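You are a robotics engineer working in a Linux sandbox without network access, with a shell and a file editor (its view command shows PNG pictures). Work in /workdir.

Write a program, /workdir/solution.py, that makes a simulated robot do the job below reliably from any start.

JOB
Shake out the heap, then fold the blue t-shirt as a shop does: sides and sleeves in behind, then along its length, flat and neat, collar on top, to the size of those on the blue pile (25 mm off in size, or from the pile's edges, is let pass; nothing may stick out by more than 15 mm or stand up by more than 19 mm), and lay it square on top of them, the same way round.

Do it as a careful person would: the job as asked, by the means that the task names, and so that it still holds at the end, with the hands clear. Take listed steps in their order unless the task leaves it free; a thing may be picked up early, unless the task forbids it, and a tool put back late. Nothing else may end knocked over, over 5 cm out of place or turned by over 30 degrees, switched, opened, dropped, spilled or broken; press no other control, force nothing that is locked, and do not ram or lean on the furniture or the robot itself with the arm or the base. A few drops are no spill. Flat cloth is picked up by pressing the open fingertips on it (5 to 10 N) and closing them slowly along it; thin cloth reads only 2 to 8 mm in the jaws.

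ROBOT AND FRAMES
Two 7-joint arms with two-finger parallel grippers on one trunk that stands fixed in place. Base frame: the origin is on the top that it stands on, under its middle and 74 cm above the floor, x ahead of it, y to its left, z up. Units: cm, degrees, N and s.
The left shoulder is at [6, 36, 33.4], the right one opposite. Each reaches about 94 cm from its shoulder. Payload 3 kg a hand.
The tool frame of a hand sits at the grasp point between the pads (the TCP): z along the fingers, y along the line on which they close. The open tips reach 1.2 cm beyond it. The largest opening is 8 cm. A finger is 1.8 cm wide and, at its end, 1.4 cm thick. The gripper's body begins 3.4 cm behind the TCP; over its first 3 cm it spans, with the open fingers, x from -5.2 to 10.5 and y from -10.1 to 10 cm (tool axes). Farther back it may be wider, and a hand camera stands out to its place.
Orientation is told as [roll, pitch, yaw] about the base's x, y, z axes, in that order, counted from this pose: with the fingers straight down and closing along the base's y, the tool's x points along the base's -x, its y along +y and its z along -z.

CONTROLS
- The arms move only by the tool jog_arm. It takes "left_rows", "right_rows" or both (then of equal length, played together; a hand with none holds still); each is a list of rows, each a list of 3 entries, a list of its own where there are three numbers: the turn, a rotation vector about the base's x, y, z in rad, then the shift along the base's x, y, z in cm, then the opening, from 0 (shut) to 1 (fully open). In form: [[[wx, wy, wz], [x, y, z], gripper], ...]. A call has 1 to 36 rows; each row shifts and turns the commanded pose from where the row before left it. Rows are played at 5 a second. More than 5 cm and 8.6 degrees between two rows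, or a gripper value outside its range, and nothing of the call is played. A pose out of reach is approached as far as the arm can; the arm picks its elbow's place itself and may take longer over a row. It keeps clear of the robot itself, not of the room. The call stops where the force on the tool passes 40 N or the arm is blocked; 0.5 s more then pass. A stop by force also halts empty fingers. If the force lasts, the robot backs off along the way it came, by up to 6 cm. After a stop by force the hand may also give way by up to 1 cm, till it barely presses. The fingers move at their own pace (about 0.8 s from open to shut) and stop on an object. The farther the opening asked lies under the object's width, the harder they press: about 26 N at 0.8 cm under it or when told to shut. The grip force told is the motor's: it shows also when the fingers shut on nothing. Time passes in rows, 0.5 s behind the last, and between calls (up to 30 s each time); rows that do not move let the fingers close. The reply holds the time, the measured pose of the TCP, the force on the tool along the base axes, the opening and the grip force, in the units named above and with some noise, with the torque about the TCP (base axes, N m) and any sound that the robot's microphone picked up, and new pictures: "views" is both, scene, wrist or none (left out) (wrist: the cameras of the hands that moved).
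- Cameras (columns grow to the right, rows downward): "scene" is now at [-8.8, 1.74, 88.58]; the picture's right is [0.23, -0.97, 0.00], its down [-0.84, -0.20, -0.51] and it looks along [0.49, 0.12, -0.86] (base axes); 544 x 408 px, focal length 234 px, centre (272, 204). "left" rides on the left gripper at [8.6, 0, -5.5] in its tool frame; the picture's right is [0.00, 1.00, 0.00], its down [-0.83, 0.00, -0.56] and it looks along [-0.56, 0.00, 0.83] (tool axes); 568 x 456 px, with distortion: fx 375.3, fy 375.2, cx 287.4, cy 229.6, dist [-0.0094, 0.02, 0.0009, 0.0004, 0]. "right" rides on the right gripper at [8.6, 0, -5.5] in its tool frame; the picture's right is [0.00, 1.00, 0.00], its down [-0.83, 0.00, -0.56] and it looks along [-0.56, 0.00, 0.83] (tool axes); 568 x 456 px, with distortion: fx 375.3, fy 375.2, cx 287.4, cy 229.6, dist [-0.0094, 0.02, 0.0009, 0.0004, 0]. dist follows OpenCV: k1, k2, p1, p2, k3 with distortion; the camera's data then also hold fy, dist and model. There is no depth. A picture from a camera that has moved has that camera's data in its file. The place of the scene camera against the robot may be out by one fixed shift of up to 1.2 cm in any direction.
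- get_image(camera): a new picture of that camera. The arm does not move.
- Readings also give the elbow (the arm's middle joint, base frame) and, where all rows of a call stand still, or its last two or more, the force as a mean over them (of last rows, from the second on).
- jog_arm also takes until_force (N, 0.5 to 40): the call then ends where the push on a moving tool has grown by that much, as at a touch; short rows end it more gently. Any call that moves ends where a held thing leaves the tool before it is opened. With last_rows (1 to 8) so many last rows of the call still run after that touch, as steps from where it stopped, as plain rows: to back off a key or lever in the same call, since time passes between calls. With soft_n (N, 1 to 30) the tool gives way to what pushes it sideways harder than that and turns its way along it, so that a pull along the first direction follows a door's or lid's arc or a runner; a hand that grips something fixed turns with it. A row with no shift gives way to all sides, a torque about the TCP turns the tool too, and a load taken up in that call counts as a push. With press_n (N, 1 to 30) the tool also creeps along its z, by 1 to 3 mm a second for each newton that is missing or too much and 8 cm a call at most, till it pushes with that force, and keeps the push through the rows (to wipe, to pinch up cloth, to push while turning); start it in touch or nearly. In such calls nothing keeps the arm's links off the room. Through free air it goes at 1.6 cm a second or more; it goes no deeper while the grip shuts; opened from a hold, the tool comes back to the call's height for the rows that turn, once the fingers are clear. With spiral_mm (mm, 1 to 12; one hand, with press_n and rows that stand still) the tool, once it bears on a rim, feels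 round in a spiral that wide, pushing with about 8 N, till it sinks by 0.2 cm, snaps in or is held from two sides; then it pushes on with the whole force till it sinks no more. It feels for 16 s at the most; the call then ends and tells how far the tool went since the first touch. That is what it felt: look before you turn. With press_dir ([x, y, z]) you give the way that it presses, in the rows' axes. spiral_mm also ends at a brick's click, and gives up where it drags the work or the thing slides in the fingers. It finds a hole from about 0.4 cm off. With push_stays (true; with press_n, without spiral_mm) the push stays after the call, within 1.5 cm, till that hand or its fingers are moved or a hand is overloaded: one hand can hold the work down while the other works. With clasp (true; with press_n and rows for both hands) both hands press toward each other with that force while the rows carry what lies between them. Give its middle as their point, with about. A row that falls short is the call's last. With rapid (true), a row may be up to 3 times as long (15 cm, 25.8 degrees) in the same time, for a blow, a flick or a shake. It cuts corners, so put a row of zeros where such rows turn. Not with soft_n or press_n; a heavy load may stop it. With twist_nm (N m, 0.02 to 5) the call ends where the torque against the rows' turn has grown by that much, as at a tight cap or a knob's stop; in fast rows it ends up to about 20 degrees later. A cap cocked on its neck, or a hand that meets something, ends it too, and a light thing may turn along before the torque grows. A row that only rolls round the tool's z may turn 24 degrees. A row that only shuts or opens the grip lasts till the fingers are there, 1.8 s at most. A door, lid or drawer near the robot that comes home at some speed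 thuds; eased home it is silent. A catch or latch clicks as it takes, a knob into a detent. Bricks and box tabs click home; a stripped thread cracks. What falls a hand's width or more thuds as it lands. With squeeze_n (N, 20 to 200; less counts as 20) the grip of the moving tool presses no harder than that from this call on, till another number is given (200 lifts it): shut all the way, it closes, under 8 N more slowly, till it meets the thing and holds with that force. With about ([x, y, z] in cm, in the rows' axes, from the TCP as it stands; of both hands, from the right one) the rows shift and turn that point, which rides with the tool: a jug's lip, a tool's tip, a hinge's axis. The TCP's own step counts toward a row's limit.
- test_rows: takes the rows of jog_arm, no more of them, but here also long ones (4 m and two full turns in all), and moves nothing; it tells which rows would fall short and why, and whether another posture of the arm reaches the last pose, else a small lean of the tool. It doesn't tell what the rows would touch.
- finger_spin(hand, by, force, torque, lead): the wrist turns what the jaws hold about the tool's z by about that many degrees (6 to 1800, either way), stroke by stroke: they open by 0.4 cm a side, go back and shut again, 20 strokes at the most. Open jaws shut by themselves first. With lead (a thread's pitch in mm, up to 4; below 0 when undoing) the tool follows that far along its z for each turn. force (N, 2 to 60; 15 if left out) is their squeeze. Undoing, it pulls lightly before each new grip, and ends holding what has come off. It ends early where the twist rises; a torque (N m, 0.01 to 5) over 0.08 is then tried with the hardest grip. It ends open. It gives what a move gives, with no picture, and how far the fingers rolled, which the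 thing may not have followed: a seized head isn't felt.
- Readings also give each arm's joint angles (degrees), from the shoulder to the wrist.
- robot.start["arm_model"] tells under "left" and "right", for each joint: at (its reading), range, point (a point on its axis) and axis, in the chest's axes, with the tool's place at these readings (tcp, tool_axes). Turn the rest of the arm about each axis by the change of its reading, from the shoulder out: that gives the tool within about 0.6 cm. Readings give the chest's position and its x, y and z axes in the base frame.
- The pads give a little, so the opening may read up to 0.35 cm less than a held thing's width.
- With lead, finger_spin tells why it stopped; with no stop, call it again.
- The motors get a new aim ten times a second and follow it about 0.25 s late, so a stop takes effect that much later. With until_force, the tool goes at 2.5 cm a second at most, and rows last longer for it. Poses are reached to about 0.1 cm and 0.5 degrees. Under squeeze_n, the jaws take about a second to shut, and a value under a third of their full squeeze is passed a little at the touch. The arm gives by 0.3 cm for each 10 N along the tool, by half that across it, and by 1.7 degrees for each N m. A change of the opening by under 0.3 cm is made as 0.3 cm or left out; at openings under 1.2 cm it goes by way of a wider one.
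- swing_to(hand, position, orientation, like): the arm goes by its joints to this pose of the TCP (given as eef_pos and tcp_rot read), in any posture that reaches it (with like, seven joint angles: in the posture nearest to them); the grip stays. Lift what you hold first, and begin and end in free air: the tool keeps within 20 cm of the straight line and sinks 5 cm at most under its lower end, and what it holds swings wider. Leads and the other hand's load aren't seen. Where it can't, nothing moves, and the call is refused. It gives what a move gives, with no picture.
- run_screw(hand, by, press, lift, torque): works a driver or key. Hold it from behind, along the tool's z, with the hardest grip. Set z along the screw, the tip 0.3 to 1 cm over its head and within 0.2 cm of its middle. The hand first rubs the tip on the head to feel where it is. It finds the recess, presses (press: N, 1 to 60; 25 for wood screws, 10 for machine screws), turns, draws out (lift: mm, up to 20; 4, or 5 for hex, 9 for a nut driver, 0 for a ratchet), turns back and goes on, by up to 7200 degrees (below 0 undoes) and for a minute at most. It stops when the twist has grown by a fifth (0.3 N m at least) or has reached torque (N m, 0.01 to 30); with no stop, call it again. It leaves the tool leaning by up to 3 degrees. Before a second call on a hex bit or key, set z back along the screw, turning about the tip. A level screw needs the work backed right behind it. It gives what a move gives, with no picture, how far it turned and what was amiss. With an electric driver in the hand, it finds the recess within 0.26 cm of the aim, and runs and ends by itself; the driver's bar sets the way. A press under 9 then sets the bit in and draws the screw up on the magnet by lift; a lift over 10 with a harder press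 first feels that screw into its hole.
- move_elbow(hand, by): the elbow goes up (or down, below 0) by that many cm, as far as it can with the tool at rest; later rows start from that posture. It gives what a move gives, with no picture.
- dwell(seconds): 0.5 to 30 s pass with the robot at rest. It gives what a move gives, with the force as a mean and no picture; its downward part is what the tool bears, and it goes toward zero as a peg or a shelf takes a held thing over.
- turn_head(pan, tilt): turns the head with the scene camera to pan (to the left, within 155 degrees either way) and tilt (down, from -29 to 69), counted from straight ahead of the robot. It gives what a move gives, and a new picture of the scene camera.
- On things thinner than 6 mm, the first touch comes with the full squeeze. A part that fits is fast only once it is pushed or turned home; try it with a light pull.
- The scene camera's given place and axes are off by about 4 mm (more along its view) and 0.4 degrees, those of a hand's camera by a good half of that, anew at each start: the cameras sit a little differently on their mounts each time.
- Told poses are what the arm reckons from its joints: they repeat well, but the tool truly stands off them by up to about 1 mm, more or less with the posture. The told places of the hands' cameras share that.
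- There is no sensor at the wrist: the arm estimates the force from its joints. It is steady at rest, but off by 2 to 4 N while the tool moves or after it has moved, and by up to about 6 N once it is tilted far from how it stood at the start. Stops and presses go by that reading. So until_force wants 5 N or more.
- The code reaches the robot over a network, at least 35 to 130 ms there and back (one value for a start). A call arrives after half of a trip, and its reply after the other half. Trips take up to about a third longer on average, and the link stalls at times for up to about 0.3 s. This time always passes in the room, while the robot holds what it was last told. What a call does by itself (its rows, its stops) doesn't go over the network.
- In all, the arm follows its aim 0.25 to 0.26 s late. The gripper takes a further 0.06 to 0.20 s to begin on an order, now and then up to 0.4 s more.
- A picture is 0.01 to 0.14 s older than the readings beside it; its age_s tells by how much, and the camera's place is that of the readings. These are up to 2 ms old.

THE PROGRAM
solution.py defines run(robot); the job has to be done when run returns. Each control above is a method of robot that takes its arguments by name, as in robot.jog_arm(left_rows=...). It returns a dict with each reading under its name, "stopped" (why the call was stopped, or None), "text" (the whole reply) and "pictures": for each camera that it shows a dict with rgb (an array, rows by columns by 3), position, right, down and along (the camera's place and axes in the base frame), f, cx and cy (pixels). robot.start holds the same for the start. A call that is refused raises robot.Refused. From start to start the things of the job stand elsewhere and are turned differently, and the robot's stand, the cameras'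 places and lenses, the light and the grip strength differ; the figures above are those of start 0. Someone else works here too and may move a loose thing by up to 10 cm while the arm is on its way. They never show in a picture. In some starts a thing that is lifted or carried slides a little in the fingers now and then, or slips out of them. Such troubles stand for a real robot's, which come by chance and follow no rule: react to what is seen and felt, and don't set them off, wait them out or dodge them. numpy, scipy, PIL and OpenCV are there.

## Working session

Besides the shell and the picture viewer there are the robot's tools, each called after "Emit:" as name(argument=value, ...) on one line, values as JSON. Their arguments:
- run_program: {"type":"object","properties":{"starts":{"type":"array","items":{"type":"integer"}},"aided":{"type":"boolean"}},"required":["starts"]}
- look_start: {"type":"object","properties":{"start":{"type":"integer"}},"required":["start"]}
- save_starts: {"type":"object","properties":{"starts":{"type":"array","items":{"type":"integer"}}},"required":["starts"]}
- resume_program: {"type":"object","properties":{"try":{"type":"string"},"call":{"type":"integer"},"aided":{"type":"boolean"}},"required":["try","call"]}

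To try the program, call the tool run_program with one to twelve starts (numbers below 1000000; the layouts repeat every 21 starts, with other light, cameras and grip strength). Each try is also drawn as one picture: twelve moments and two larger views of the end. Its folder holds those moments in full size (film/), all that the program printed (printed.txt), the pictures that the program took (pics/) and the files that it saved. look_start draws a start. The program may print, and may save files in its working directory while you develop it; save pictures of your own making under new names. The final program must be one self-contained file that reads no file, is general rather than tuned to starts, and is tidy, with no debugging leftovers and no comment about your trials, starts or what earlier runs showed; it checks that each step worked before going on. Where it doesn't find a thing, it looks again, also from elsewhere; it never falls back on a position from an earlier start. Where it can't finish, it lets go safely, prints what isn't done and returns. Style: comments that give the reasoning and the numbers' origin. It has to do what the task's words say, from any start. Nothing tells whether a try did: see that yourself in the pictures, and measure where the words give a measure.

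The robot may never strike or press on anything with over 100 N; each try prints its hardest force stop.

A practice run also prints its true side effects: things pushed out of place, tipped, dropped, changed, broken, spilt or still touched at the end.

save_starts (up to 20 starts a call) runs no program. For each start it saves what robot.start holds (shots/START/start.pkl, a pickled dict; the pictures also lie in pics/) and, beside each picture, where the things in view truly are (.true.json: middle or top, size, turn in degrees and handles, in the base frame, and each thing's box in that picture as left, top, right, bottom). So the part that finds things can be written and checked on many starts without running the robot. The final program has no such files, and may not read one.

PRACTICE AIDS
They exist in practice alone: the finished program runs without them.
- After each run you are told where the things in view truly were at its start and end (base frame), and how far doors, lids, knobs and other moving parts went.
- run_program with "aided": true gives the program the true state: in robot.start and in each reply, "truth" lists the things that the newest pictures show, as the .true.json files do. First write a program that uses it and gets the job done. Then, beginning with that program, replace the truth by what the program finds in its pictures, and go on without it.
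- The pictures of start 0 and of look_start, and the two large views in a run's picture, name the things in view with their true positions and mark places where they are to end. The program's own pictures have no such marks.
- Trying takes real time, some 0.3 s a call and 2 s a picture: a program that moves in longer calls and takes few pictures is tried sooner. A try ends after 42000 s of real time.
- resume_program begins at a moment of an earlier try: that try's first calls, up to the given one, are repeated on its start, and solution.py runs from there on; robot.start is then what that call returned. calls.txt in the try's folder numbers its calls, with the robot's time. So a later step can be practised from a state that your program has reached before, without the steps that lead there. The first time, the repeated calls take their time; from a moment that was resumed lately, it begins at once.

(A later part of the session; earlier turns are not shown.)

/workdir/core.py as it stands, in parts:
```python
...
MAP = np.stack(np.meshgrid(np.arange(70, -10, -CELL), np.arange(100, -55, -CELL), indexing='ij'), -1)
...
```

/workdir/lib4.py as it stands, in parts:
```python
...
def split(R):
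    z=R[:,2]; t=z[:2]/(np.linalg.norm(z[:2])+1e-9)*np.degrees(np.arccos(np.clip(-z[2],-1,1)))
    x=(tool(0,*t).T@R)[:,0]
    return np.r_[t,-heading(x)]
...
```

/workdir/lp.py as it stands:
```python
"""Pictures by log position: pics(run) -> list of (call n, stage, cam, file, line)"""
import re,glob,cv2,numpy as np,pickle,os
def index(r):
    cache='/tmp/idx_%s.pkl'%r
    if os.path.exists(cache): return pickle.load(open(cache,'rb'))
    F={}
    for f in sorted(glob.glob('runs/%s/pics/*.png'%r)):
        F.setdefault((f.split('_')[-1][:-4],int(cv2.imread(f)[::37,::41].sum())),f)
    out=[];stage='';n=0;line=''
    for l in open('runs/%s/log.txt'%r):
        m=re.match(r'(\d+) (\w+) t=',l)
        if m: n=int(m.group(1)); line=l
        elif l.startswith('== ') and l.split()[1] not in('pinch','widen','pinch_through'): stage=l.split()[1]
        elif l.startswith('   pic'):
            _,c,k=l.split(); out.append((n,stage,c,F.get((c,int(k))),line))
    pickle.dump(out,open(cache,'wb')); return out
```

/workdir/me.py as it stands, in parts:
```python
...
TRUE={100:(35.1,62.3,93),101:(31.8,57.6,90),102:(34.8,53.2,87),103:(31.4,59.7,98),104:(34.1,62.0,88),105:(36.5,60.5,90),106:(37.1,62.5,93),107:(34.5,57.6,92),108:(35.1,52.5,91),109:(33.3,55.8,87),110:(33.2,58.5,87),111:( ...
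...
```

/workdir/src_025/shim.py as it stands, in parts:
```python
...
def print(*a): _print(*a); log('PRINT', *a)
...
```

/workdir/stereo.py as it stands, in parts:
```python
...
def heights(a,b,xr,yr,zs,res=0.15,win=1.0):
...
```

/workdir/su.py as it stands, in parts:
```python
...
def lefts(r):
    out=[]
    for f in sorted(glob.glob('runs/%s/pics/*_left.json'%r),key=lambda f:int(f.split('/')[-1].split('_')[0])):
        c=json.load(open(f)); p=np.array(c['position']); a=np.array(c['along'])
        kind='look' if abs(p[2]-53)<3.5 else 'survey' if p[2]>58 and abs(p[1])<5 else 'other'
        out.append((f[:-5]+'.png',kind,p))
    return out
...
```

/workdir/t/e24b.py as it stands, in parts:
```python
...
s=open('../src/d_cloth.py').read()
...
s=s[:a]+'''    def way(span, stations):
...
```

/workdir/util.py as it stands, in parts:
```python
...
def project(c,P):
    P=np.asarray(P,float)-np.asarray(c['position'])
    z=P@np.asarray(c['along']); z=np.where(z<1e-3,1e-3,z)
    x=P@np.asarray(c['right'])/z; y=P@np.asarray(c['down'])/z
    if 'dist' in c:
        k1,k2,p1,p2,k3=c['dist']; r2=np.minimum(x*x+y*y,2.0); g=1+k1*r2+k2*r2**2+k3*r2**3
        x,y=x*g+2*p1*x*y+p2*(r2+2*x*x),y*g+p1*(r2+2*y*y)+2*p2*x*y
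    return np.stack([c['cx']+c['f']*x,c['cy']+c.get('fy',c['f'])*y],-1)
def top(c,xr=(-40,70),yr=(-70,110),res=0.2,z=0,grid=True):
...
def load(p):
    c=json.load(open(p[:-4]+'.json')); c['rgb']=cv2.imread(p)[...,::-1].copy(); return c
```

Emit:
resume_program(try="025_start102", call=84, aided=true)

```text
start 102: the program ran to its end; ended at 282 s after 13 calls; force stops 0; side effects: shirt board was pushed out of place; picture: runs/026_start102/film.png
truly, at the start (base frame, cm): blue t-shirt middle [39.2, 9.2, 4.4], its own corners (two of the hem, then the upper outer ends) [[40.1, -0.2, 0.4], [37.4, 10.2, 0.2], [51.8, 1.1, 1.2], [33.3, 2.3, 0.1]], the middle of its top edge [42.4, 20.1, 0.5], 12% lying open
truly, at the end (base frame, cm): blue t-shirt middle [40.9, 24.6, 5.8], its own corners (two of the hem, then the upper outer ends) [[42.6, 9.9, 5.5], [37.8, 10.4, 5.7], [46.7, 18.2, 5.6], [34.5, 19.5, 6.3]], the middle of its top edge [41.1, 7.2, 4.9], 27% lying open; folded blue t-shirt middle [40.8, 22.1, 3.7], turned 178.0 degrees; folded blue t-shirt middle [40.9, 21.6, 1.7], turned 175.0 degrees
6, 1.7, 175.0), ('shirt board', 40.8, 23.2, 0.4, 170.0)] 3.9
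6 jog_arm t=266.9 real=148 L [52.39, -5.9, 2.08] 0.75 F [-1.5, -1.1, 7.0] R [29.99, -5.08, 2.07] 0.88 F [0.3, -2.9, 12.5] 
     [('folded blue t-', 40.8, 22.1, 3.7, 178.0), ('folded blue t-', 40.9, 21.6, 1.7, 175.0), ('shirt board', 40.8, 23.2, 0.4, 170.0)] 4.1
7 jog_arm t=268.4 real=44 L [52.29, -5.79, 2.49] 0.75 F [-0.8, 0.2, 0.0] R [29.89, -5.12, 2.49] 0.78 F [1.6, -1.6, 1.1] 
     [('folded blue t-', 40.8, 22.1, 3.7, 178.0), ('folded blue t-', 40.9, 21.6, 1.7, 175.0), ('shirt board', 40.8, 23.2, 0.4, 170.0)] 4.5
8 jog_arm t=270.2 real=55 L [51.75, -0.08, 23.96] 0.75 F [-3.1, 0.2, 0.0] R [28.32, 0.67, 23.93] 0.75 F [1.1, -1.3, 0.9] 
     [('folded blue t-', 40.8, 22.1, 3.7, 178.0), ('folded blue t-', 40.9, 21.6, 1.7, 175.0), ('shirt board', 40.8, 23.2, 0.4, 170.0)] 26.0
9 jog_arm t=274.1 real=127 L [52.94, 36.34, 7.77] 0.71 F [-2.5, 0.4, 0.0] R [29.62, 37.19, 7.83] 0.78 F [2.1, -1.8, 1.7] 
     [('folded blue t-', 40.9, 21.6, 1.7, 175.0), ('folded blue t-', 40.8, 22.1, 3.7, 178.0), ('shirt board', 40.8, 23.2, 0.4, 170.0)] 9.8
10 jog_arm t=275.9 real=53 L [53.01, 37.39, 16.75] 4.05 F [-0.3, -0.1, -1.5] R [29.55, 38.18, 16.67] 3.98 F [0.8, -0.8, -1.3] 
     [('folded blue t-', 40.8, 22.1, 3.7, 178.0), ('folded blue t-', 40.9, 21.6, 1.7, 175.0), ('shirt board', 40.8, 23.2, 0.4, 170.0)] 7.8
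11 jog_arm t=277.1 real=8 L [52.96, 51.43, 25.75] 7.99 F [-0.1, -0.5, -0.9] R [29.51, 24.24, 25.72] 7.96 F [0.6, -0.4, -0.1] 
     [('folded blue t-', 40.8, 22.1, 3.7, 178.0), ('folded blue t-', 40.9, 21.6, 1.7, 175.0), ('shirt board', 40.8, 23.2, 0.4, 170.0)] 7.8
12 jog_arm t=279.8 real=5 L [48.03, 29.91, 40.06] 7.99 F [0.1, 0.8, -0.1] R [50.01, -37.94, 25.97] 7.96 F [-0.1, 0.1, -0.2] 
     [('folded blue t-', 40.8, 22.1, 3.7, 178.0), ('folded blue t-', 40.9, 21.6, 1.7, 175.0), ('shirt board', 40.8, 23.2, 0.4, 170.0)] 7.8
13 jog_arm t=281.9 real=5 L [50.01, 22.45, 44.96] 7.99 F [-0.3, 0.6, -0.8] R [50.06, -38.05, 26.03] 7.96 F [-1.1, -1.4, 0.5] 
     [('folded blue t-', 40.8, 22.1, 3.7, 178.0), ('folded blue t-', 40.9, 21.6, 1.7, 175.0)] 7.8
The shirt lies 1.9 cm from its place, and up to 0.8 cm over the edges of the pile.
{'name': 'blue t-shirt', 'centre': [40.9, 24.6, 5.8], 'corners': [[54.9, 39.8, 6.2], [29.0, 41.0, 6.2], [27.9, 7.8, 7.2], [54.2, 7.7, 6.4]], 'top_z': 7.8, 'own_corners': [[42.6, 9.9, 5.5], [37.8, 10.4, 5.7], [46.7, 18.2, 5.6], [34.5, 19.5, 6.3]], 'lies_open': 0.27, 'neck': [41.1, 7.2, 4.9]}
```

```bash
cd /workdir; head -14 runs/026_start102/printed.txt | cut -c1-420; ls runs/026_start102/pics | grep png | tr '\n' ' '; python3 - <<'E'
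import cv2,numpy as np,glob
from util import top,load
r='runs/025_start102/pics/%03d_left.png'
L=sorted(glob.glob('runs/026_start102/pics/*_left.png'))
print(L)
ims=[top(load(r%124),(20,62),(-2,48),.08,6.0),top(load(L[-1]),(20,62),(-2,48),.08,6.0)]
cv2.imwrite('/tmp/m.png',np.clip(np.hstack(ims)*1.3,0,255).astype(np.uint8))
E
```

```text
[] {'name': 'blue t-shirt', 'centre': [41.3, -17.9, 1.4], 'corners': [[54.3, -3.8, 2.2], [28.9, -2.9, 2.5], [29.1, -36.2, 1.0], [54.2, -35.4, 0.1]], 'top_z': 3.9, 'own_corners': [[43.2, -17.8, 0.2], [39.5, -20.1, 0.1], [48.0, -24.6, 1.6], [33.9, -24.1, 2.8]], 'lies_open': 0.26, 'neck': [41.5, -36.2, 0.2]} [ 50.3 -10.3  45. ]
1 swing_to t=254.0 real=6 L [50.27, -10.22, 45.01] 7.99 F [0.9, -0.4, -0.8] R [49.97, -38.07, 26.01] 7.96 F [-0.4, -0.9, -0.3] 
2 jog_arm t=257.2 real=7 L [52.33, 8.31, 23.95] 5.2 F [-0.4, -0.8, 1.2] R [29.85, -19.07, 24.0] 5.13 F [-0.5, -1.1, 0.6] 
     [('folded blue t-', 40.8, 22.1, 3.7, 178.0), ('folded blue t-', 40.9, 21.6, 1.7, 175.0), ('shirt board', 40.8, 23.2, 0.4, 170.0)] 3.9
3 swing_to t=258.4 real=3 L [52.35, 8.3, 23.93] 5.2 F [-0.4, -0.4, 0.5] R [29.82, -19.08, 23.98] 5.13 F [-0.7, -0.8, 0.6] 
4 jog_arm t=260.2 real=4 L [52.41, -5.65, 16.02] 5.2 F [-1.8, 0.6, 0.7] R [29.87, -5.14, 15.98] 5.13 F [-0.2, -1.1, 0.4] 
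     [('folded blue t-', 40.8, 22.1, 3.7, 178.0), ('folded blue t-', 40.9, 21.6, 1.7, 175.0), ('shirt board', 40.8, 23.2, 0.4, 170.0)] 3.9
5 jog_arm t=261.8 real=4 L [52.27, -5.7, 8.82] 5.2 F [-0.5, -0.8, 0.0] R [29.86, -5.15, 8.71] 5.13 F [-0.6, -0.4, 0.3] 
     [('folded blue t-', 40.8, 22.1, 3.7, 178.0), ('folded blue t-', 40.9, 21.6, 1.7, 175.0), ('shirt board', 40.8, 23.2, 0.4, 170.0)] 3.9
6 jog_arm t=266.9 real=148 L [52.39, -5.9, 2.08] 0.75 F [-1.5, -1.1, 7.0] R [29.99, -5.08, 2.07] 0.88 F [0.3, -2.9, 12.5] 
     [('folded blue t-', 40.8, 22.1, 3.7, 178.0), ('folded blue t-', 40.9, 21.6, 1.7, 175.0), ('shirt board', 40.8, 23.2, 0.4, 170.0)] 4.1
7 jog_arm t=268.4 real=44 L [52.29, -5.79, 2.49] 0.75 F [-0.8, 0.2, 0.0] R [29.89, -5.12, 2.49] 0.78 F [1.6, -1.6, 1.1] 
     [('folded blue t-', 40.8, 22.1, 3.7, 178.0), ('folded blue t-', 40.9, 21.6, 1.7, 175.0), ('shirt board', 40.8, 23.2, 0.4, 170.0)] 4.5
8 jog_arm t=270.2 real=55 L [51.75, -0.08, 23.96] 0.75 F [-3.1, 0.2, 0.0] R [28.32, 0.67, 23.93] 0.75 F [1.1, -1.3, 0.9] 
113_left.png 113_right.png 115_scene.png 117_scene.png 118_scene.png 119_scene.png 120_scene.png 121_scene.png 122_scene.png 123_scene.png 124_scene.png 125_scene.png 126_left.png 126_right.png ['runs/026_start102/pics/113_left.png', 'runs/026_start102/pics/126_left.png']
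```

View /tmp/m.png

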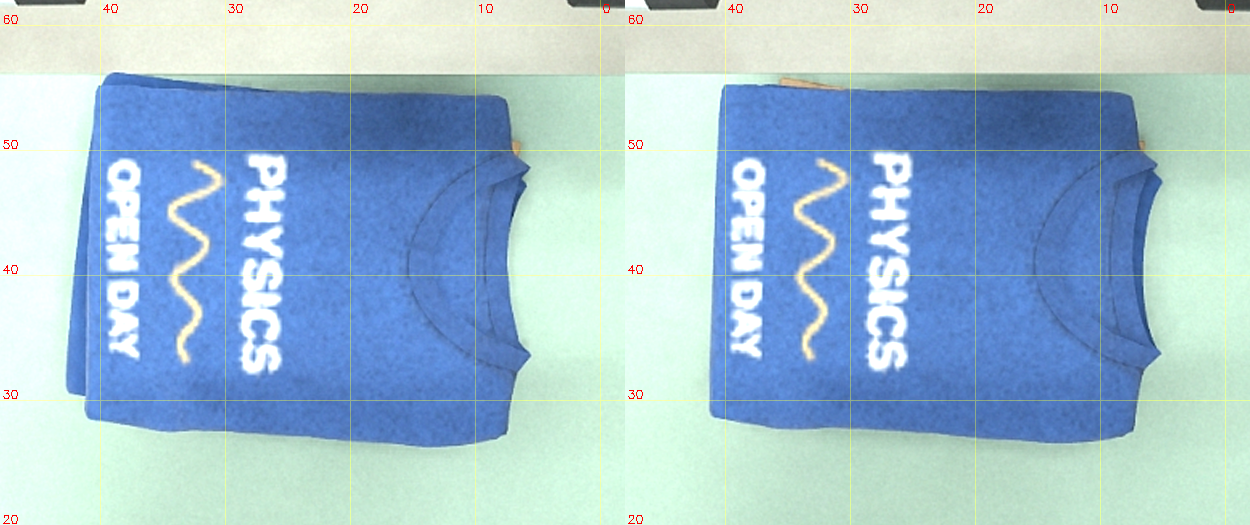

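```bash
cd /workdir; cp final_025.py solution.py; ./mk; md5sum solution.py; python3 me.py; for s in $(seq 100 111); do echo $s $(grep -h "from its place" runs/025_start$s/printed.txt | sed 's/The shirt lies //; s/ cm from its place, and up to/\//; s/ cm over.*//' | tr '\n' ' ') $(tail -1 runs/025_start$s/calls.txt); done
```

```text
a160bdbff9921acaa842e164b1965e45  solution.py
100 right [-14.0 -14.3 -13.6 -13.5] left [15.1 15.1 14.0 13.3] w [29.1 29.3 27.6 26.8] fold [17.7 18.2 18.0] tips -16.9 len 35.1
101 right [-14.9 -14.9 -13.9 -14.1] left [12.9 12.9 12.6 12.4] w [27.8 27.8 26.5 26.5] fold [17.9 18.2 17.9] tips -17.3 len 35.5
102 right [-13.9 -13.8 -13.5 -14.2] left [13.7 13.8 13.6 13.5] w [27.6 27.6 27.1 27.7] fold [18.7 19.7 20.2] tips -16.9 len 37.2
103 right [-14.2 -13.8 -12.7 -13.3] left [13.0 13.0 12.7 12.7] w [27.3 26.8 25.4 26.0] fold [17.7 18.2 17.7] tips -17.3 len 35.5
104 right [-13.7 -14.2 -13.9 -13.8] left [14.1 14.0 13.9 13.3] w [27.8 28.3 27.8 27.0] fold [16.8 17.4 17.3] tips -17.1 len 34.7
105 right [-15.2 -15.0 -14.0 -13.8] left [13.0 12.8 12.8 12.8] w [28.2 27.8 26.8 26.5] fold [17.8 18.0 17.8] tips -17.2 len 35.2
106 right [-12.9 -12.7 -12.5 -12.8] left [13.7 13.4 13.3 13.1] w [26.6 26.1 25.8 25.8] fold [17.7 17.7 17.0] tips -17.5 len 35.3
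107 right [-13.7 -14.2 -13.3 -13.4] left [13.6 14.4 14.3 13.9] w [27.3 28.6 27.6 27.3] fold [18.4 18.7 18.3] tips -17.7 len 36.5
108 right [-12.8 -12.7 -12.3 -13.0] left [13.7 13.6 13.4 13.3] w [26.5 26.3 25.8 26.3] fold [17.7 17.9 17.8] tips -18.5 len 36.6
109 right [-14.5 -14.2 -13.1 -13.6] left [13.3 13.2 12.9 12.5] w [27.8 27.3 26.0 26.1] fold [16.5 17.2 17.2] tips -17.6 len 35.0
110 right [-14.7 -14.6 -13.3 -13.3] left [13.7 13.5 13.2 13.0] w [28.3 28.1 26.6 26.3] fold [18.6 18.4 18.3] tips -18.6 len 37.3
111 right [-15.7 -15.3 -14.3 -14.4] left [13.0 13.3 13.3 13.6] w [28.7 28.7 27.6 27.9] fold [17.5 17.5 17.4] tips -17.4 len 35.0
100 2.3/ 1.6 2.2/ 1.4 135 373.1 s jog_arm
101 2.4/ 4.1 1.4/ 0.7 1.2/ 1.0 494 1488.7 s jog_arm
102 2.0/ 2.2 2.0/ 2.6 140 395.1 s swing_to
103 0.6/ 0.7 0.8/ 0.9 131 355.4 s jog_arm
104 1.2/ 0.5 1.2/ 0.5 146 414.7 s jog_arm
105 1.1/ 1.0 0.9/ 1.0 161 461.2 s jog_arm
106 1.7/ 0.7 1.6/ 0.6 149 395.5 s jog_arm
107 0.9/ 0.5 0.7/ 0.5 177 557.6 s jog_arm
108 0.7/ 0.4 0.6/ 0.5 188 560.8 s jog_arm
109 1.1/ 0.3 1.1/ 0.2 145 423.8 s jog_arm
110 1.2/ 0.9 1.2/ 0.9 152 435.3 s jog_arm
111 0.6/ 1.6 0.6/ 1.8 127 366.0 s jog_arm
```

View /tmp/m.png

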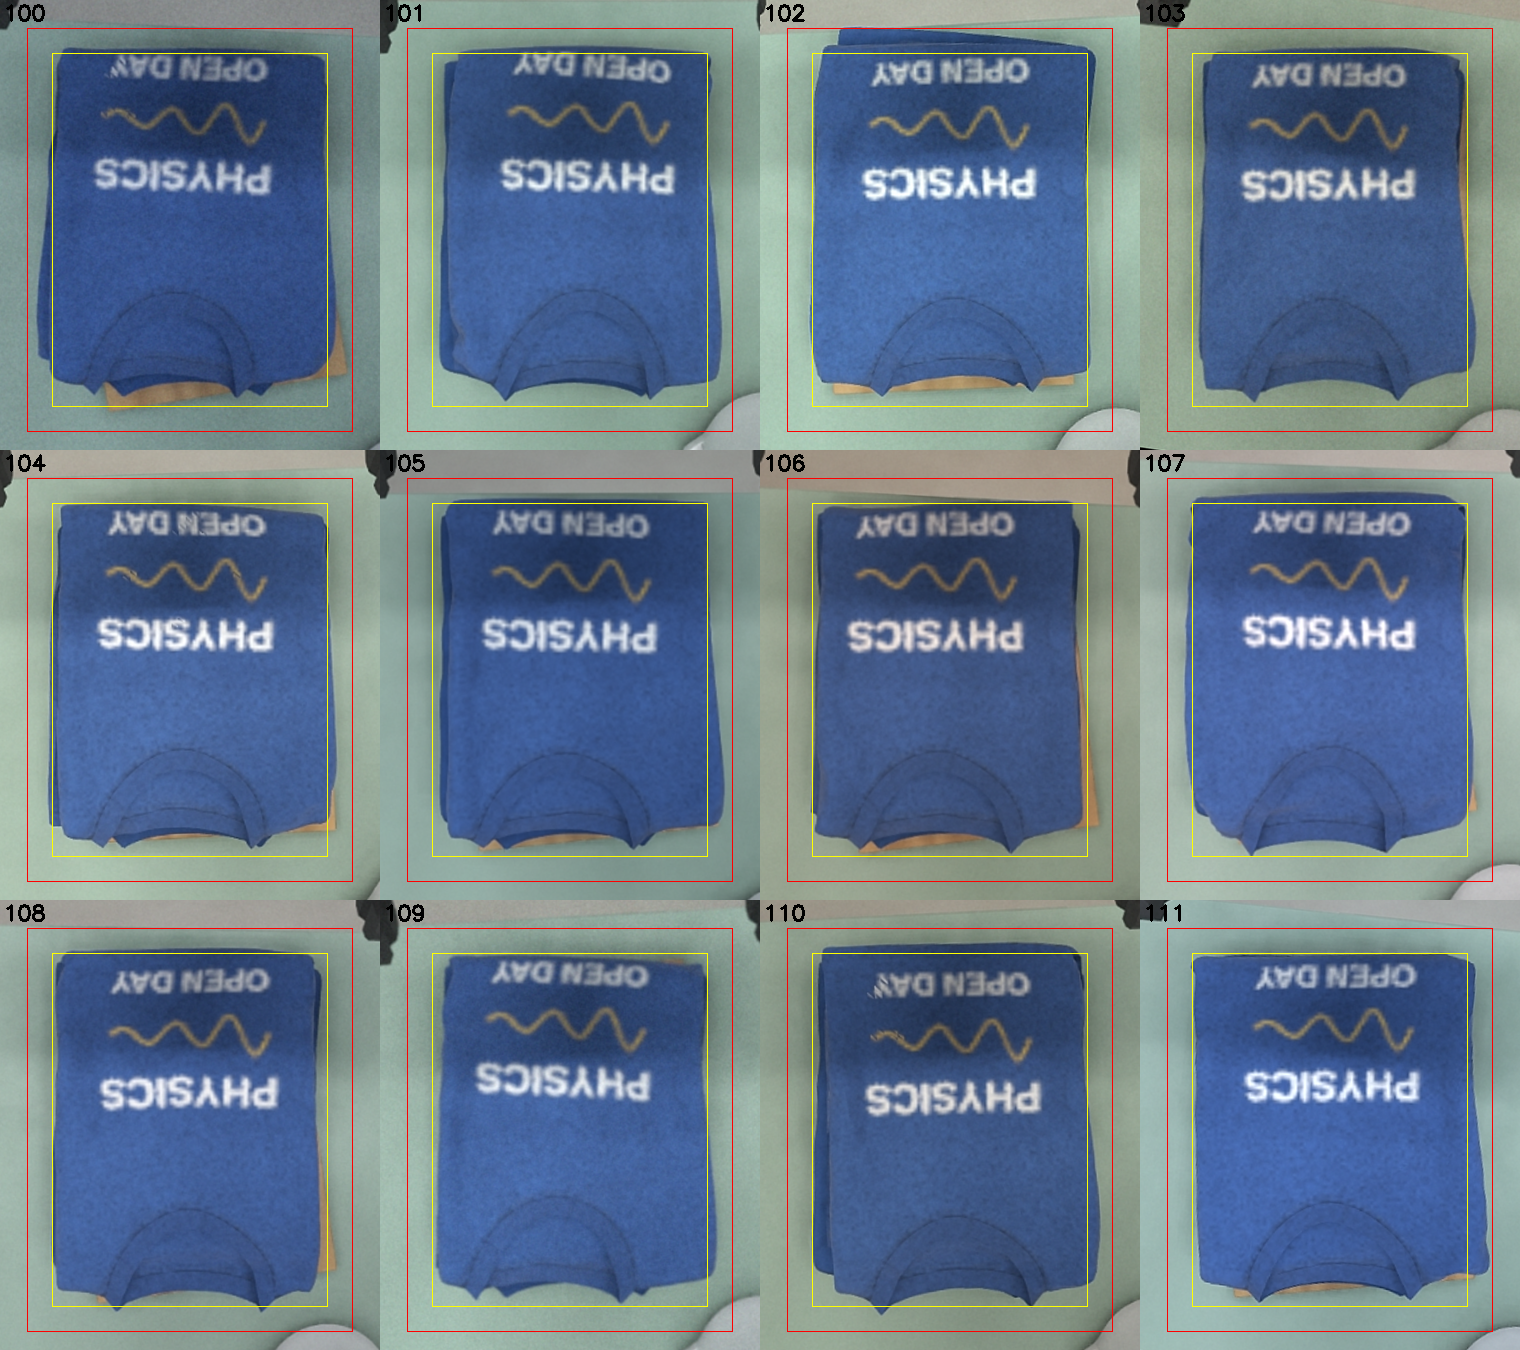

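```bash
cd /workdir; for r in runs/02[1-4]_*; do echo $r $(grep -h "check_stack\|return_pile" $r/printed.txt | grep -o "top_z [0-9.]*" | tr '\n' ' ') $(grep -c "STEREO end" $r/log.txt) $(grep "STEREO end" $r/log.txt | awk '{print $3}' | tr '\n' ' ') "|" $(tail -1 $r/printed.txt | cut -c1-60); done; cat sv.py | head -50
```

```text
runs/021_start0 0 | CAP
runs/021_start1 0 | CAP
runs/021_start12 top_z 8.1 top_z 8.1 top_z 8.1 0 | CAP
runs/021_start13 0 | CAP
runs/021_start14 0 | CAP
runs/021_start17 0 | CAP
runs/021_start18 0 | CAP
runs/021_start19 0 | CAP
runs/021_start20 top_z 8.5 top_z 8.5 top_z 8.4 top_z 8.4 2 148 149 | The shirt lies folded on the pile.
runs/021_start3 0 | CAP
runs/021_start6 0 | CAP
runs/021_start9 0 | CAP
runs/022_start22 0 | CAP
runs/022_start23 top_z 7.9 top_z 7.9 2 152 153 | The shirt lies folded on the pile.
runs/022_start25 top_z 8.6 top_z 8.7 2 145 146 | The shirt lies folded on the pile.
runs/022_start26 top_z 8.6 top_z 8.5 2 143 144 | The shirt lies folded on the pile.
runs/022_start28 top_z 9.3 top_z 9.4 2 129 130 | The shirt lies folded on the pile.
runs/022_start29 0 | CAP
runs/022_start30 top_z 8.0 top_z 8.0 2 120 121 | The shirt lies folded on the pile.
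runs/022_start31 0 | CAP
runs/022_start32 top_z 8.6 top_z 8.6 2 155 156 | The shirt lies folded on the pile.
runs/022_start36 top_z 7.9 top_z 7.9 2 134 135 | The shirt lies folded on the pile.
runs/022_start37 top_z 8.3 top_z 8.1 2 165 166 | The shirt lies folded on the pile.
runs/022_start39 top_z 8.2 top_z 8.2 2 131 132 | The shirt lies folded on the pile.
runs/023_start0 top_z 14.2 0 | CAP
runs/023_start12 top_z 13.4 0 | CAP
runs/023_start14 0 | CAP
runs/023_start19 0 | Not done: the shirt is not folded and laid on the pile
runs/023_start22 0 | CAP
runs/023_start25 top_z 8.3 top_z 8.3 2 151 152 | The shirt lies folded on the pile.
runs/023_start27 0 | Not done: the shirt is not folded and laid on the pile
runs/023_start29 top_z 9.1 0 | Not done: the shirt is not folded and laid on the pile
runs/023_start3 top_z 7.9 top_z 7.9 2 235 236 | The shirt lies folded on the pile.
runs/023_start31 top_z 8.2 top_z 8.1 2 143 144 | The shirt lies folded on the pile.
runs/023_start34 top_z 8.2 top_z 8.2 2 136 137 | The shirt lies folded on the pile.
runs/023_start37 top_z 8.4 top_z 8.4 2 133 134 | The shirt lies folded on the pile.
runs/024_start0 0 | CAP
runs/024_start1 top_z 8.3 top_z 8.4 2 194 195 | The shirt lies folded on the pile.
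runs/024_start14 top_z 8.4 top_z 8.4 2 224 225 | The shirt lies folded on the pile.
runs/024_start19 0 | CAP
runs/024_start2 0 | CAP
runs/024_start3 0 | CAP
runs/024_start4 0 | CAP
runs/024_start5 0 | CAP
runs/024_start6 top_z 8.3 top_z 8.3 2 154 155 | The shirt lies folded on the pile.
runs/024_start7 0 | CAP
runs/024_start8 0 | CAP
runs/024_start9 top_z 8.1 top_z 8.0 2 193 194 | The shirt lies folded on the pile.
"""side views: sv.py RUN name starts"""
import sys,cv2,numpy as np
from lp import index
rows=[]
for s in sys.argv[3:]:
    r='%s_start%s'%(sys.argv[1],s); I={x[0]:x[3] for x in index(r) if x[2]=='left'}; row=[]
    for name in sys.argv[2].split(','):
      for k in ('SIDE','END'):
        N=[int(l.split()[2]) for l in open('runs/%s/log.txt'%r) if l.startswith(k+' '+name)]
        im=cv2.imread(I[N[-1]])[::-1,::-1][60:340] if N else np.zeros((280,568,3),np.uint8)
        im=np.clip(255*(im/255.)**0.7,0,255).astype(np.uint8); cv2.putText(im,'%s %s'%(s,name),(5,20),0,0.6,(0,0,255),2); row.append(im)
    rows.append(np.hstack(row))
cv2.imwrite('/tmp/m.png',np.vstack(rows))
```

```bash
cd /workdir; cat lp.py; cat util.py; cat > hz.py <<'E'
import sys,glob,re,numpy as np,cv2
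from lp import index
from util import load
def pairs():
    out=[]
    for f in sorted(glob.glob('runs/0[12]*/log.txt')):
        r=f.split('/')[1]; T=open(f).read()
        N=[int(x) for x in re.findall(r'STEREO end (\d+)',T)]
        if len(N)<2: continue
        z=re.findall(r"return_pile.*top_z ([0-9.]+)",T)
        if not z: continue
        I={x[0]:x[3] for x in index(r) if x[2]=='left'}
        out.append((r,I[N[-2]],I[N[-1]],float(z[-1])))
    return out
if __name__=='__main__':
    import pickle; P=pairs(); pickle.dump(P,open('/tmp/pairs.pkl','wb'))
    for p in P: print(p)
E
python3 hz.py
```

```text
"""Pictures by log position: pics(run) -> list of (call n, stage, cam, file, line)"""
import re,glob,cv2,numpy as np,pickle,os
def index(r):
    cache='/tmp/idx_%s.pkl'%r
    if os.path.exists(cache): return pickle.load(open(cache,'rb'))
    F={}
    for f in sorted(glob.glob('runs/%s/pics/*.png'%r)):
        F.setdefault((f.split('_')[-1][:-4],int(cv2.imread(f)[::37,::41].sum())),f)
    out=[];stage='';n=0;line=''
    for l in open('runs/%s/log.txt'%r):
        m=re.match(r'(\d+) (\w+) t=',l)
        if m: n=int(m.group(1)); line=l
        elif l.startswith('== ') and l.split()[1] not in('pinch','widen','pinch_through'): stage=l.split()[1]
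        elif l.startswith('   pic'):
            _,c,k=l.split(); out.append((n,stage,c,F.get((c,int(k))),line))
    pickle.dump(out,open(cache,'wb')); return out
import numpy as np, cv2, json, pickle
def project(c,P):
    P=np.asarray(P,float)-np.asarray(c['position'])
    z=P@np.asarray(c['along']); z=np.where(z<1e-3,1e-3,z)
    x=P@np.asarray(c['right'])/z; y=P@np.asarray(c['down'])/z
    if 'dist' in c:
        k1,k2,p1,p2,k3=c['dist']; r2=np.minimum(x*x+y*y,2.0); g=1+k1*r2+k2*r2**2+k3*r2**3
        x,y=x*g+2*p1*x*y+p2*(r2+2*x*x),y*g+p1*(r2+2*y*y)+2*p2*x*y
    return np.stack([c['cx']+c['f']*x,c['cy']+c.get('fy',c['f'])*y],-1)
def top(c,xr=(-40,70),yr=(-70,110),res=0.2,z=0,grid=True):
    xs=np.arange(xr[1],xr[0],-res); ys=np.arange(yr[1],yr[0],-res)
    X,Y=np.meshgrid(xs,ys,indexing='ij')
    uv=project(c,np.stack([X,Y,X*0+z],-1)).astype(np.float32)
    im=cv2.remap(np.ascontiguousarray(c['rgb'][...,::-1]),uv[...,0],uv[...,1],cv2.INTER_CUBIC)
    if grid:
        ov=im.copy()
        for x in range(-100,150,10):
            r=int(round((xr[1]-x)/res)); cv2.line(ov,(0,r),(im.shape[1],r),(0,255,255),1); cv2.putText(im,str(x),(2,r-2),0,0.4,(0,0,255),1);cv2.putText(ov,str(x),(2,r-2),0,0.4,(0,0,255),1)
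        for y in range(-150,150,10):
            r=int(round((yr[1]-y)/res)); cv2.line(ov,(r,0),(r,im.shape[0]),(0,255,255),1); cv2.putText(im,str(y),(r+2,12),0,0.4,(0,0,255),1);cv2.putText(ov,str(y),(r+2,12),0,0.4,(0,0,255),1)
        im=cv2.addWeighted(im,0.75,ov,0.25,0)
    return im
def load(p):
    c=json.load(open(p[:-4]+'.json')); c['rgb']=cv2.imread(p)[...,::-1].copy(); return c
('018_start10', 'runs/018_start10/pics/133_left.png', 'runs/018_start10/pics/134_left.png', 11.2)
('018_start9', 'runs/018_start9/pics/130_left.png', 'runs/018_start9/pics/131_left.png', 12.1)
('020_start0', 'runs/020_start0/pics/140_left.png', 'runs/020_start0/pics/141_left.png', 8.8)
('020_start11', 'runs/020_start11/pics/174_left.png', 'runs/020_start11/pics/175_left.png', 8.7)
('020_start12', 'runs/020_start12/pics/158_left.png', 'runs/020_start12/pics/159_left.png', 8.4)
('020_start14', 'runs/020_start14/pics/125_left.png', 'runs/020_start14/pics/126_left.png', 9.3)
('020_start15', 'runs/020_start15/pics/128_left.png', 'runs/020_start15/pics/129_left.png', 9.2)
('020_start19', 'runs/020_start19/pics/158_left.png', 'runs/020_start19/pics/159_left.png', 8.3)
('020_start20', 'runs/020_start20/pics/175_left.png', 'runs/020_start20/pics/176_left.png', 9.0)
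('020_start3', 'runs/020_start3/pics/141_left.png', 'runs/020_start3/pics/142_left.png', 8.3)
('020_start6', 'runs/020_start6/pics/141_left.png', 'runs/020_start6/pics/142_left.png', 9.6)
('021_start20', 'runs/021_start20/pics/169_left.png', 'runs/021_start20/pics/170_left.png', 8.4)
('022_start23', 'runs/022_start23/pics/165_left.png', 'runs/022_start23/pics/166_left.png', 7.9)
('022_start25', 'runs/022_start25/pics/157_left.png', 'runs/022_start25/pics/159_left.png', 8.7)
('022_start26', 'runs/022_start26/pics/157_left.png', 'runs/022_start26/pics/158_left.png', 8.5)
('022_start28', 'runs/022_start28/pics/143_left.png', 'runs/022_start28/pics/144_left.png', 9.4)
('022_start30', 'runs/022_start30/pics/134_left.png', 'runs/022_start30/pics/135_left.png', 8.0)
('022_start32', 'runs/022_start32/pics/171_left.png', 'runs/022_start32/pics/172_left.png', 8.6)
('022_start36', 'runs/022_start36/pics/148_left.png', 'runs/022_start36/pics/149_left.png', 7.9)
('022_start37', 'runs/022_start37/pics/179_left.png', 'runs/022_start37/pics/180_left.png', 8.1)
('022_start39', 'runs/022_start39/pics/146_left.png', 'runs/022_start39/pics/147_left.png', 8.2)
('023_start25', 'runs/023_start25/pics/168_left.png', 'runs/023_start25/pics/169_left.png', 8.3)
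('023_start3', 'runs/023_start3/pics/246_left.png', 'runs/023_start3/pics/247_left.png', 7.9)
('023_start31', 'runs/023_start31/pics/158_left.png', 'runs/023_start31/pics/159_left.png', 8.1)
('023_start34', 'runs/023_start34/pics/152_left.png', 'runs/023_start34/pics/153_left.png', 8.2)
('023_start37', 'runs/023_start37/pics/148_left.png', 'runs/023_start37/pics/149_left.png', 8.4)
('024_start1', None, None, 8.4)
('024_start14', None, None, 8.4)
('024_start6', None, None, 8.3)
('024_start9', None, None, 8.0)
```

```bash
cd /workdir; cat > hz2.py <<'E'
import pickle,numpy as np,cv2,time
from util import *
from stereo import heights
from core import View,MAP,Rect
from scipy import ndimage as ndi
P=[p for p in pickle.load(open('/tmp/pairs.pkl','rb')) if p[1]]
ims=[]
for r,fa,fb,tz in P[:1]+P[5:7]+P[10:]:
    a,b=load(fa),load(fb); c=(np.array(a['position'])+b['position'])/2
    xr=(round(c[0]-4.7-21),round(c[0]-4.7+21)); yr=(round(c[1]-17),round(c[1]+17))
    H,C,inf=heights(a,b,xr,yr,np.arange(4,13,.1),res=.15,win=1.0)
    im=cv2.applyColorMap(np.clip((H-5.5)/4.5*255,0,255).astype(np.uint8),cv2.COLORMAP_TURBO); im[C<0.3]=0
    im=cv2.resize(im,(227,280)); cv2.putText(im,'%s %.1f'%(r[:3]+r[9:],tz),(3,14),0,.5,(255,255,255),2); ims.append(im)
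    print(r,tz,inf,np.median(C[60:220,50:170]),np.median(H[60:220,50:170]))
ims+=[ims[0]*0]*(-len(ims)%7)
cv2.imwrite('/tmp/m.png',np.vstack([np.hstack(ims[i:i+7]) for i in range(0,len(ims),7)]))
E
python3 hz2.py
```

```text
Traceback (most recent call last):
  File "/workdir/hz2.py", line 9, in <module>
    a,b=load(fa),load(fb); c=(np.array(a['position'])+b['position'])/2
        ~~~~^^^^
  File "/workdir/util.py", line 24, in load
    c=json.load(open(p[:-4]+'.json')); c['rgb']=cv2.imread(p)[...,::-1].copy(); return c
                ~~~~^^^^^^^^^^^^^^^^
FileNotFoundError: [Errno 2] No such file or directory: 'runs/018_start10/pics/133_left.json'
```

View /tmp/m.png

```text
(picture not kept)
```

```bash
cd /workdir; for r in runs/01[5-9]_* runs/02*; do n=$(ls $r/pics 2>/dev/null | wc -l); [ $n -gt 0 ] && echo -n "$r:$n "; done; echo; df -h /workdir | tail -1; ls runs/024_start1 runs/023_start3
```

```text
runs/018_start0:1 runs/025_start100:98 runs/025_start101:296 runs/025_start102:102 runs/025_start103:98 runs/025_start104:106 runs/025_start105:112 runs/025_start106:110 runs/025_start107:118 runs/025_start108:128 runs/025_start109:106 runs/025_start110:110 runs/025_start111:94 runs/026_start102:28 
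/dev/vda        252G  2.2G   79G   3% /
runs/023_start3:
calls.txt
film.png
log.txt
pins.pkl
printed.txt
solution.py

runs/024_start1:
calls.txt
film.png
log.txt
printed.txt
solution.py
```

```bash
cd /workdir; grep -l -i "def pat\|def smooth\|def flatten\|def press\|def iron\|def stroke" *.py runs/*/solution.py src*/*.py 2>/dev/null | head -30; grep -h -i -A14 "def pat\|def smooth\|def flatten\|def press\|def iron\|def stroke" runs/0*_start3/solution.py *.py | grep -v "def path" | grep -i "def " | sort | uniq -c; diff src_022/d_cloth.py src_023/d_cloth.py | grep -n -i "fold\|bite\|opening" | head -40
```

```text
core.py
exp5.py
final_025.py
lib4.py
solution.py
runs/006_start0/solution.py
runs/006_start11/solution.py
runs/006_start3/solution.py
runs/014_start0/solution.py
runs/014_start1/solution.py
runs/014_start10/solution.py
runs/014_start11/solution.py
runs/014_start2/solution.py
runs/014_start3/solution.py
runs/014_start4/solution.py
runs/014_start5/solution.py
runs/014_start6/solution.py
runs/014_start7/solution.py
runs/014_start8/solution.py
runs/014_start9/solution.py
runs/015_start3/solution.py
runs/016_start3/solution.py
runs/017_start0/solution.py
runs/017_start1/solution.py
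runs/017_start10/solution.py
runs/017_start11/solution.py
runs/017_start2/solution.py
runs/017_start3/solution.py
runs/017_start4/solution.py
runs/017_start5/solution.py
      2     def move(s,left=None,right=None,step=4.8,turn=8.4,least=1,views='none',ease=True,lenient=False,**k):
      1 def check_stack(bot, print_place):
      1 def press_fold(bot, back):
6:<     if lowest < 24:  # even folded in half, the shirt would hang lower
32:<                     bot.move(**{max(HANDS, key=lambda h: bot.state[h + '_opening']): (None, None, 1)})
43:> SPREAD = 2.5  # by which the strip widens as it is folded and carried, when its bends open
73:<     # The bends of the two folds take up about 2 cm of what hangs.
76:>     # The bends of the two folds take up 2.8 cm of what hangs, and the later steps give 2.5 of it back.
135:>     if bot.home:  # the pile is in the way of the unfolded shirt
140:>     fold = see_packet(bot, top)
142:>         draw_onto_pile(bot, fold)
```

```bash
cd /workdir; f=$(grep -l "def press_fold" runs/*/solution.py src*/*.py | head -1); echo $f; grep -A22 "def press_fold" $f; grep -l "def press_fold" runs/*/solution.py | tr '\n' ' '; grep -h -i "press_fold\|pressed\|check_stack" runs/020_*/printed.txt | cut -c1-140 | head -60
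```

```text
runs/021_start0/solution.py
def press_fold(bot, back):
    """Pat the fold down with the open fingertips."""
    pile = bot.pile
    for aside in (-2.4, 2.4):
        spot, R = pile.at(pile.length / 2 - back, aside), tool(pile.angle - 180)
        R = bot.arm['left'].eased(np.r_[spot, 8], R, axis=R[:, 1])
        bot.move(left=([*spot, PILE_TOP + 8], R, 1), ease=False, **FAST)
        bot.move(left=([*spot, PILE_TOP + 5], R, 1), ease=False)
        bot.move(left=([*spot, PILE_TOP + 1.5], R, 1), ease=False, step=0.5, touch=True, until_force=12)
        bot.move(left=([*spot, PILE_TOP + 8], R, 1), ease=False)


def check_stack(bot, print_place):
    """The shirt has the pile's colour, so its place on the pile is told by its print, and what
    sticks out by the outline of both."""
    pile = bot.pile
    look(bot, pile.centre, STACK_TOP)
    edges, face = (View(bot.state['pictures']['left'], z) for z in (STACK_TOP, PILE_TOP + 2.5))
    stack = max(edges.things(), key=lambda thing: (pile.outside(MAP[thing]) < 0).sum(), default=None)
    ink = MAP[face.ink & (pile.outside(MAP) < 0)]
    if stack is None or len(ink) < 50:
        raise Failed('the shirt is not seen on the pile')
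    bot.outline = outline(stack, pile)
runs/021_start0/solution.py runs/021_start1/solution.py runs/021_start12/solution.py runs/021_start13/solution.py runs/021_start14/solution.py runs/021_start17/solution.py runs/021_start18/solution.py runs/021_start19/solution.py runs/021_start20/solution.py runs/021_start3/solution.py runs/021_start6/solution.py runs/021_start9/solution.py  96 t=271 check_stack  ('top_z 8.6', None)
103 t=283 check_stack  ('top_z 8.8', None)
 97 t=276 check_stack  ('top_z 8.7', None)
 90 t=261 check_stack  ('top_z 9.3', None)
 94 t=273 check_stack  ('top_z 9.2', None)
106 t=311 check_stack  ('top_z 8.9', None)
109 t=302 check_stack  ('top_z 8.3', None)
 92 t=256 check_stack  ('top_z 9.0', None)
 94 t=281 check_stack  ('top_z 8.4', None)
103 t=309 check_stack  ('top_z 9.8', None)
```

```bash
cd /workdir; ls runs/025_start102/film; python3 - <<'E'
import cv2,numpy as np,glob
r='runs/025_start102/'
a=[cv2.imread(r+'pics/%s.png'%n) for n in ('108_right','124_right','124_left')]
f=cv2.imread(r+'film.png'); print(f.shape)
cv2.imwrite('/tmp/m.png',np.hstack(a))
E
```

```text
00_0s.png
01_18s.png
02_39s.png
03_64s.png
04_95s.png
05_114s.png
06_147s.png
07_176s.png
08_220s.png
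09_276s.png
10_331s.png
11_395s.png
(1000, 1280, 3)
```

View /tmp/m.png

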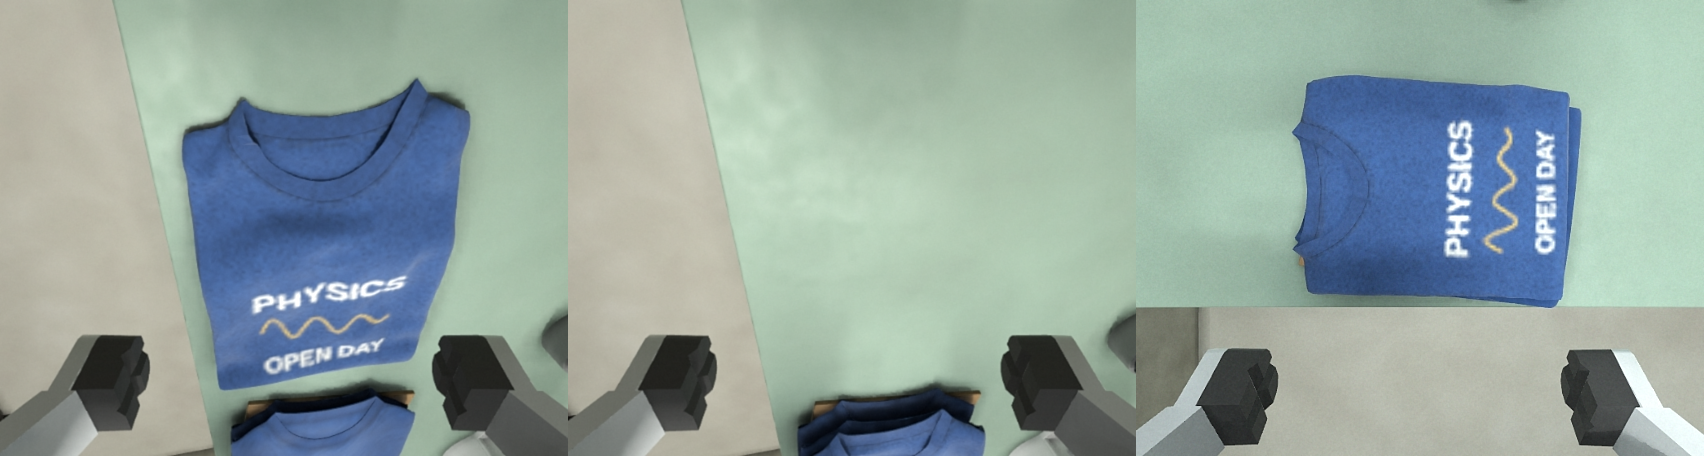

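View /workdir/runs/025_start105/film.png

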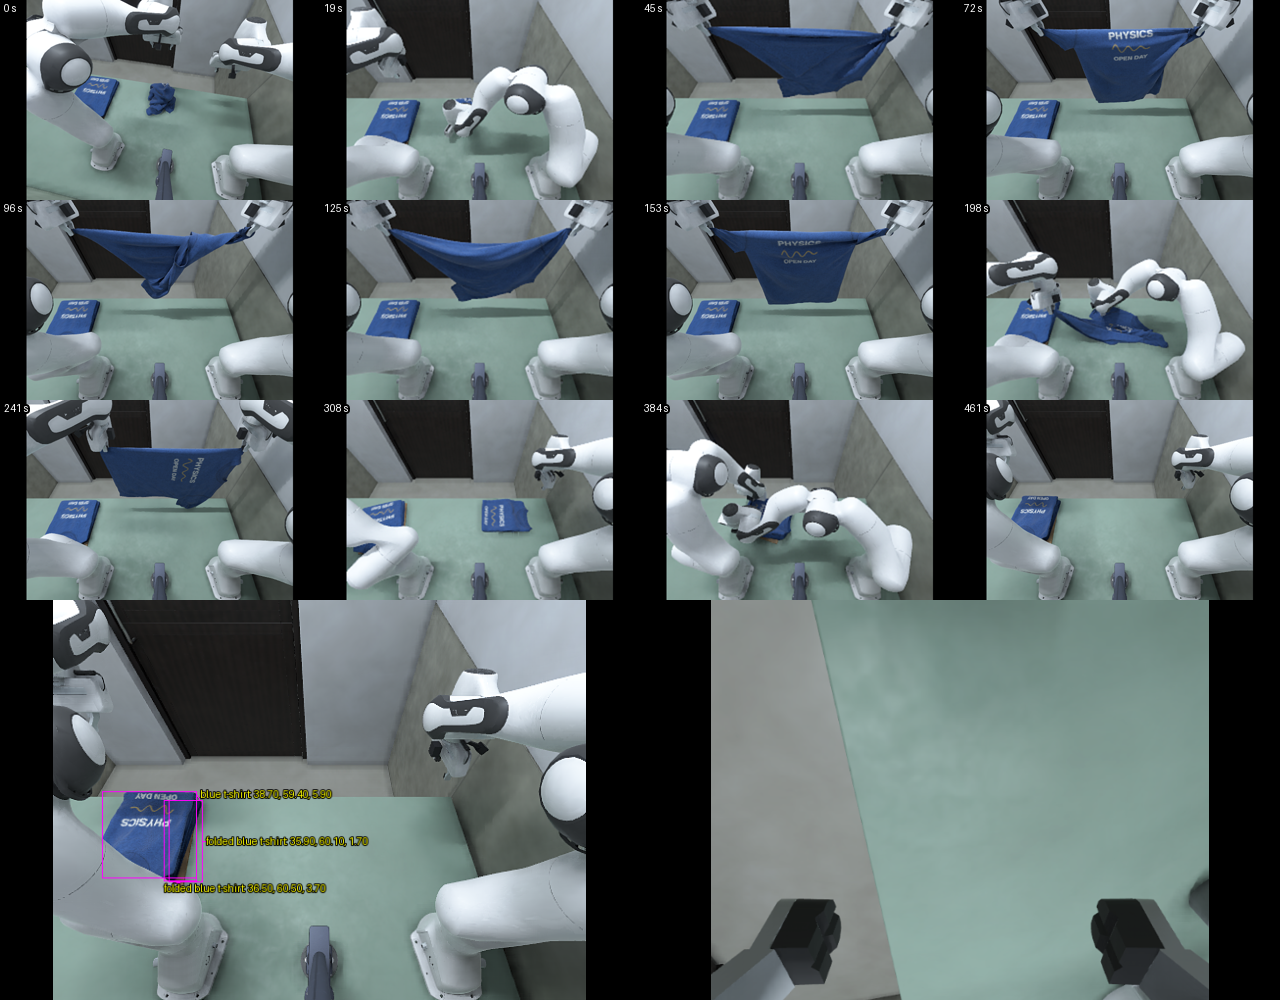

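```bash
cd /workdir; cat > hz3.py <<'E'
import numpy as np,cv2
from util import *
from su import lefts
from me import TRUE
def plane(c,P,g):
    uv=project(c,P).astype(np.float32); return cv2.remap(g,uv[...,0],uv[...,1],cv2.INTER_LINEAR)
def band(c,s1,s2,ch):
    g=np.log(c['rgb'].astype(np.float32)@np.array(ch,np.float32)+20)
    return (cv2.GaussianBlur(g,(0,0),s1)-cv2.GaussianBlur(g,(0,0),s2)).astype(np.float32)
for s,(x,y,a) in TRUE.items():
    L=lefts('025_start%d'%s); A,B=load(L[-1][0]),load(L[-2][0])
    X,Y=np.meshgrid(np.arange(x-5,x+2,.12),np.arange(y-10,y+10,.12),indexing='ij'); out=[]
    for s1,s2 in ((0.7,2),(1,3),(1.5,4),(2,6)):
        ga,gb=band(A,s1,s2,(1,1,1)),band(B,s1,s2,(1,1,1))
        out.append(max(np.corrcoef(plane(A,np.dstack([X,Y,X*0+z]),ga).ravel(),plane(B,np.dstack([X,Y,X*0+z]),gb).ravel())[0,1] for z in (6,7,8)))
    print(s,np.round(L[-1][2]-L[-2][2],1),np.round(out,2))
E
python3 hz3.py
```

```text
100 [ 0.2  0.0 -0.0] [0.5 0.6 0.7 0.8]
101 [ 0.2 -0.6  0.0] [0.8 0.8 0.9 0.9]
102 [0.2 1.0 0.0] [0.8 0.8 0.9 0.9]
103 [ 0.1  0.6 -0.1] [0.7 0.8 0.9 0.9]
104 [ 0.7  0.1 -0.1] [0.4 0.5 0.7 0.8]
105 [ 1.2 -0.0 -0.0] [0.9 0.9 1.0 1.0]
106 [ 0.6  0.4 -0.0] [0.8 0.9 0.9 1.0]
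107 [ 0.1  0.4 -0.1] [0.8 0.9 0.9 0.9]
108 [-0.1  0.8 -0.1] [0.9 0.9 1.0 1.0]
109 [ 0.4 -0.7 -0.1] [0.5 0.7 0.8 0.9]
110 [ 0.5 -0.6  0.0] [0.8 0.9 0.9 1.0]
111 [ 0.2 -0.2  0.1] [0.7 0.8 0.9 1.0]
```

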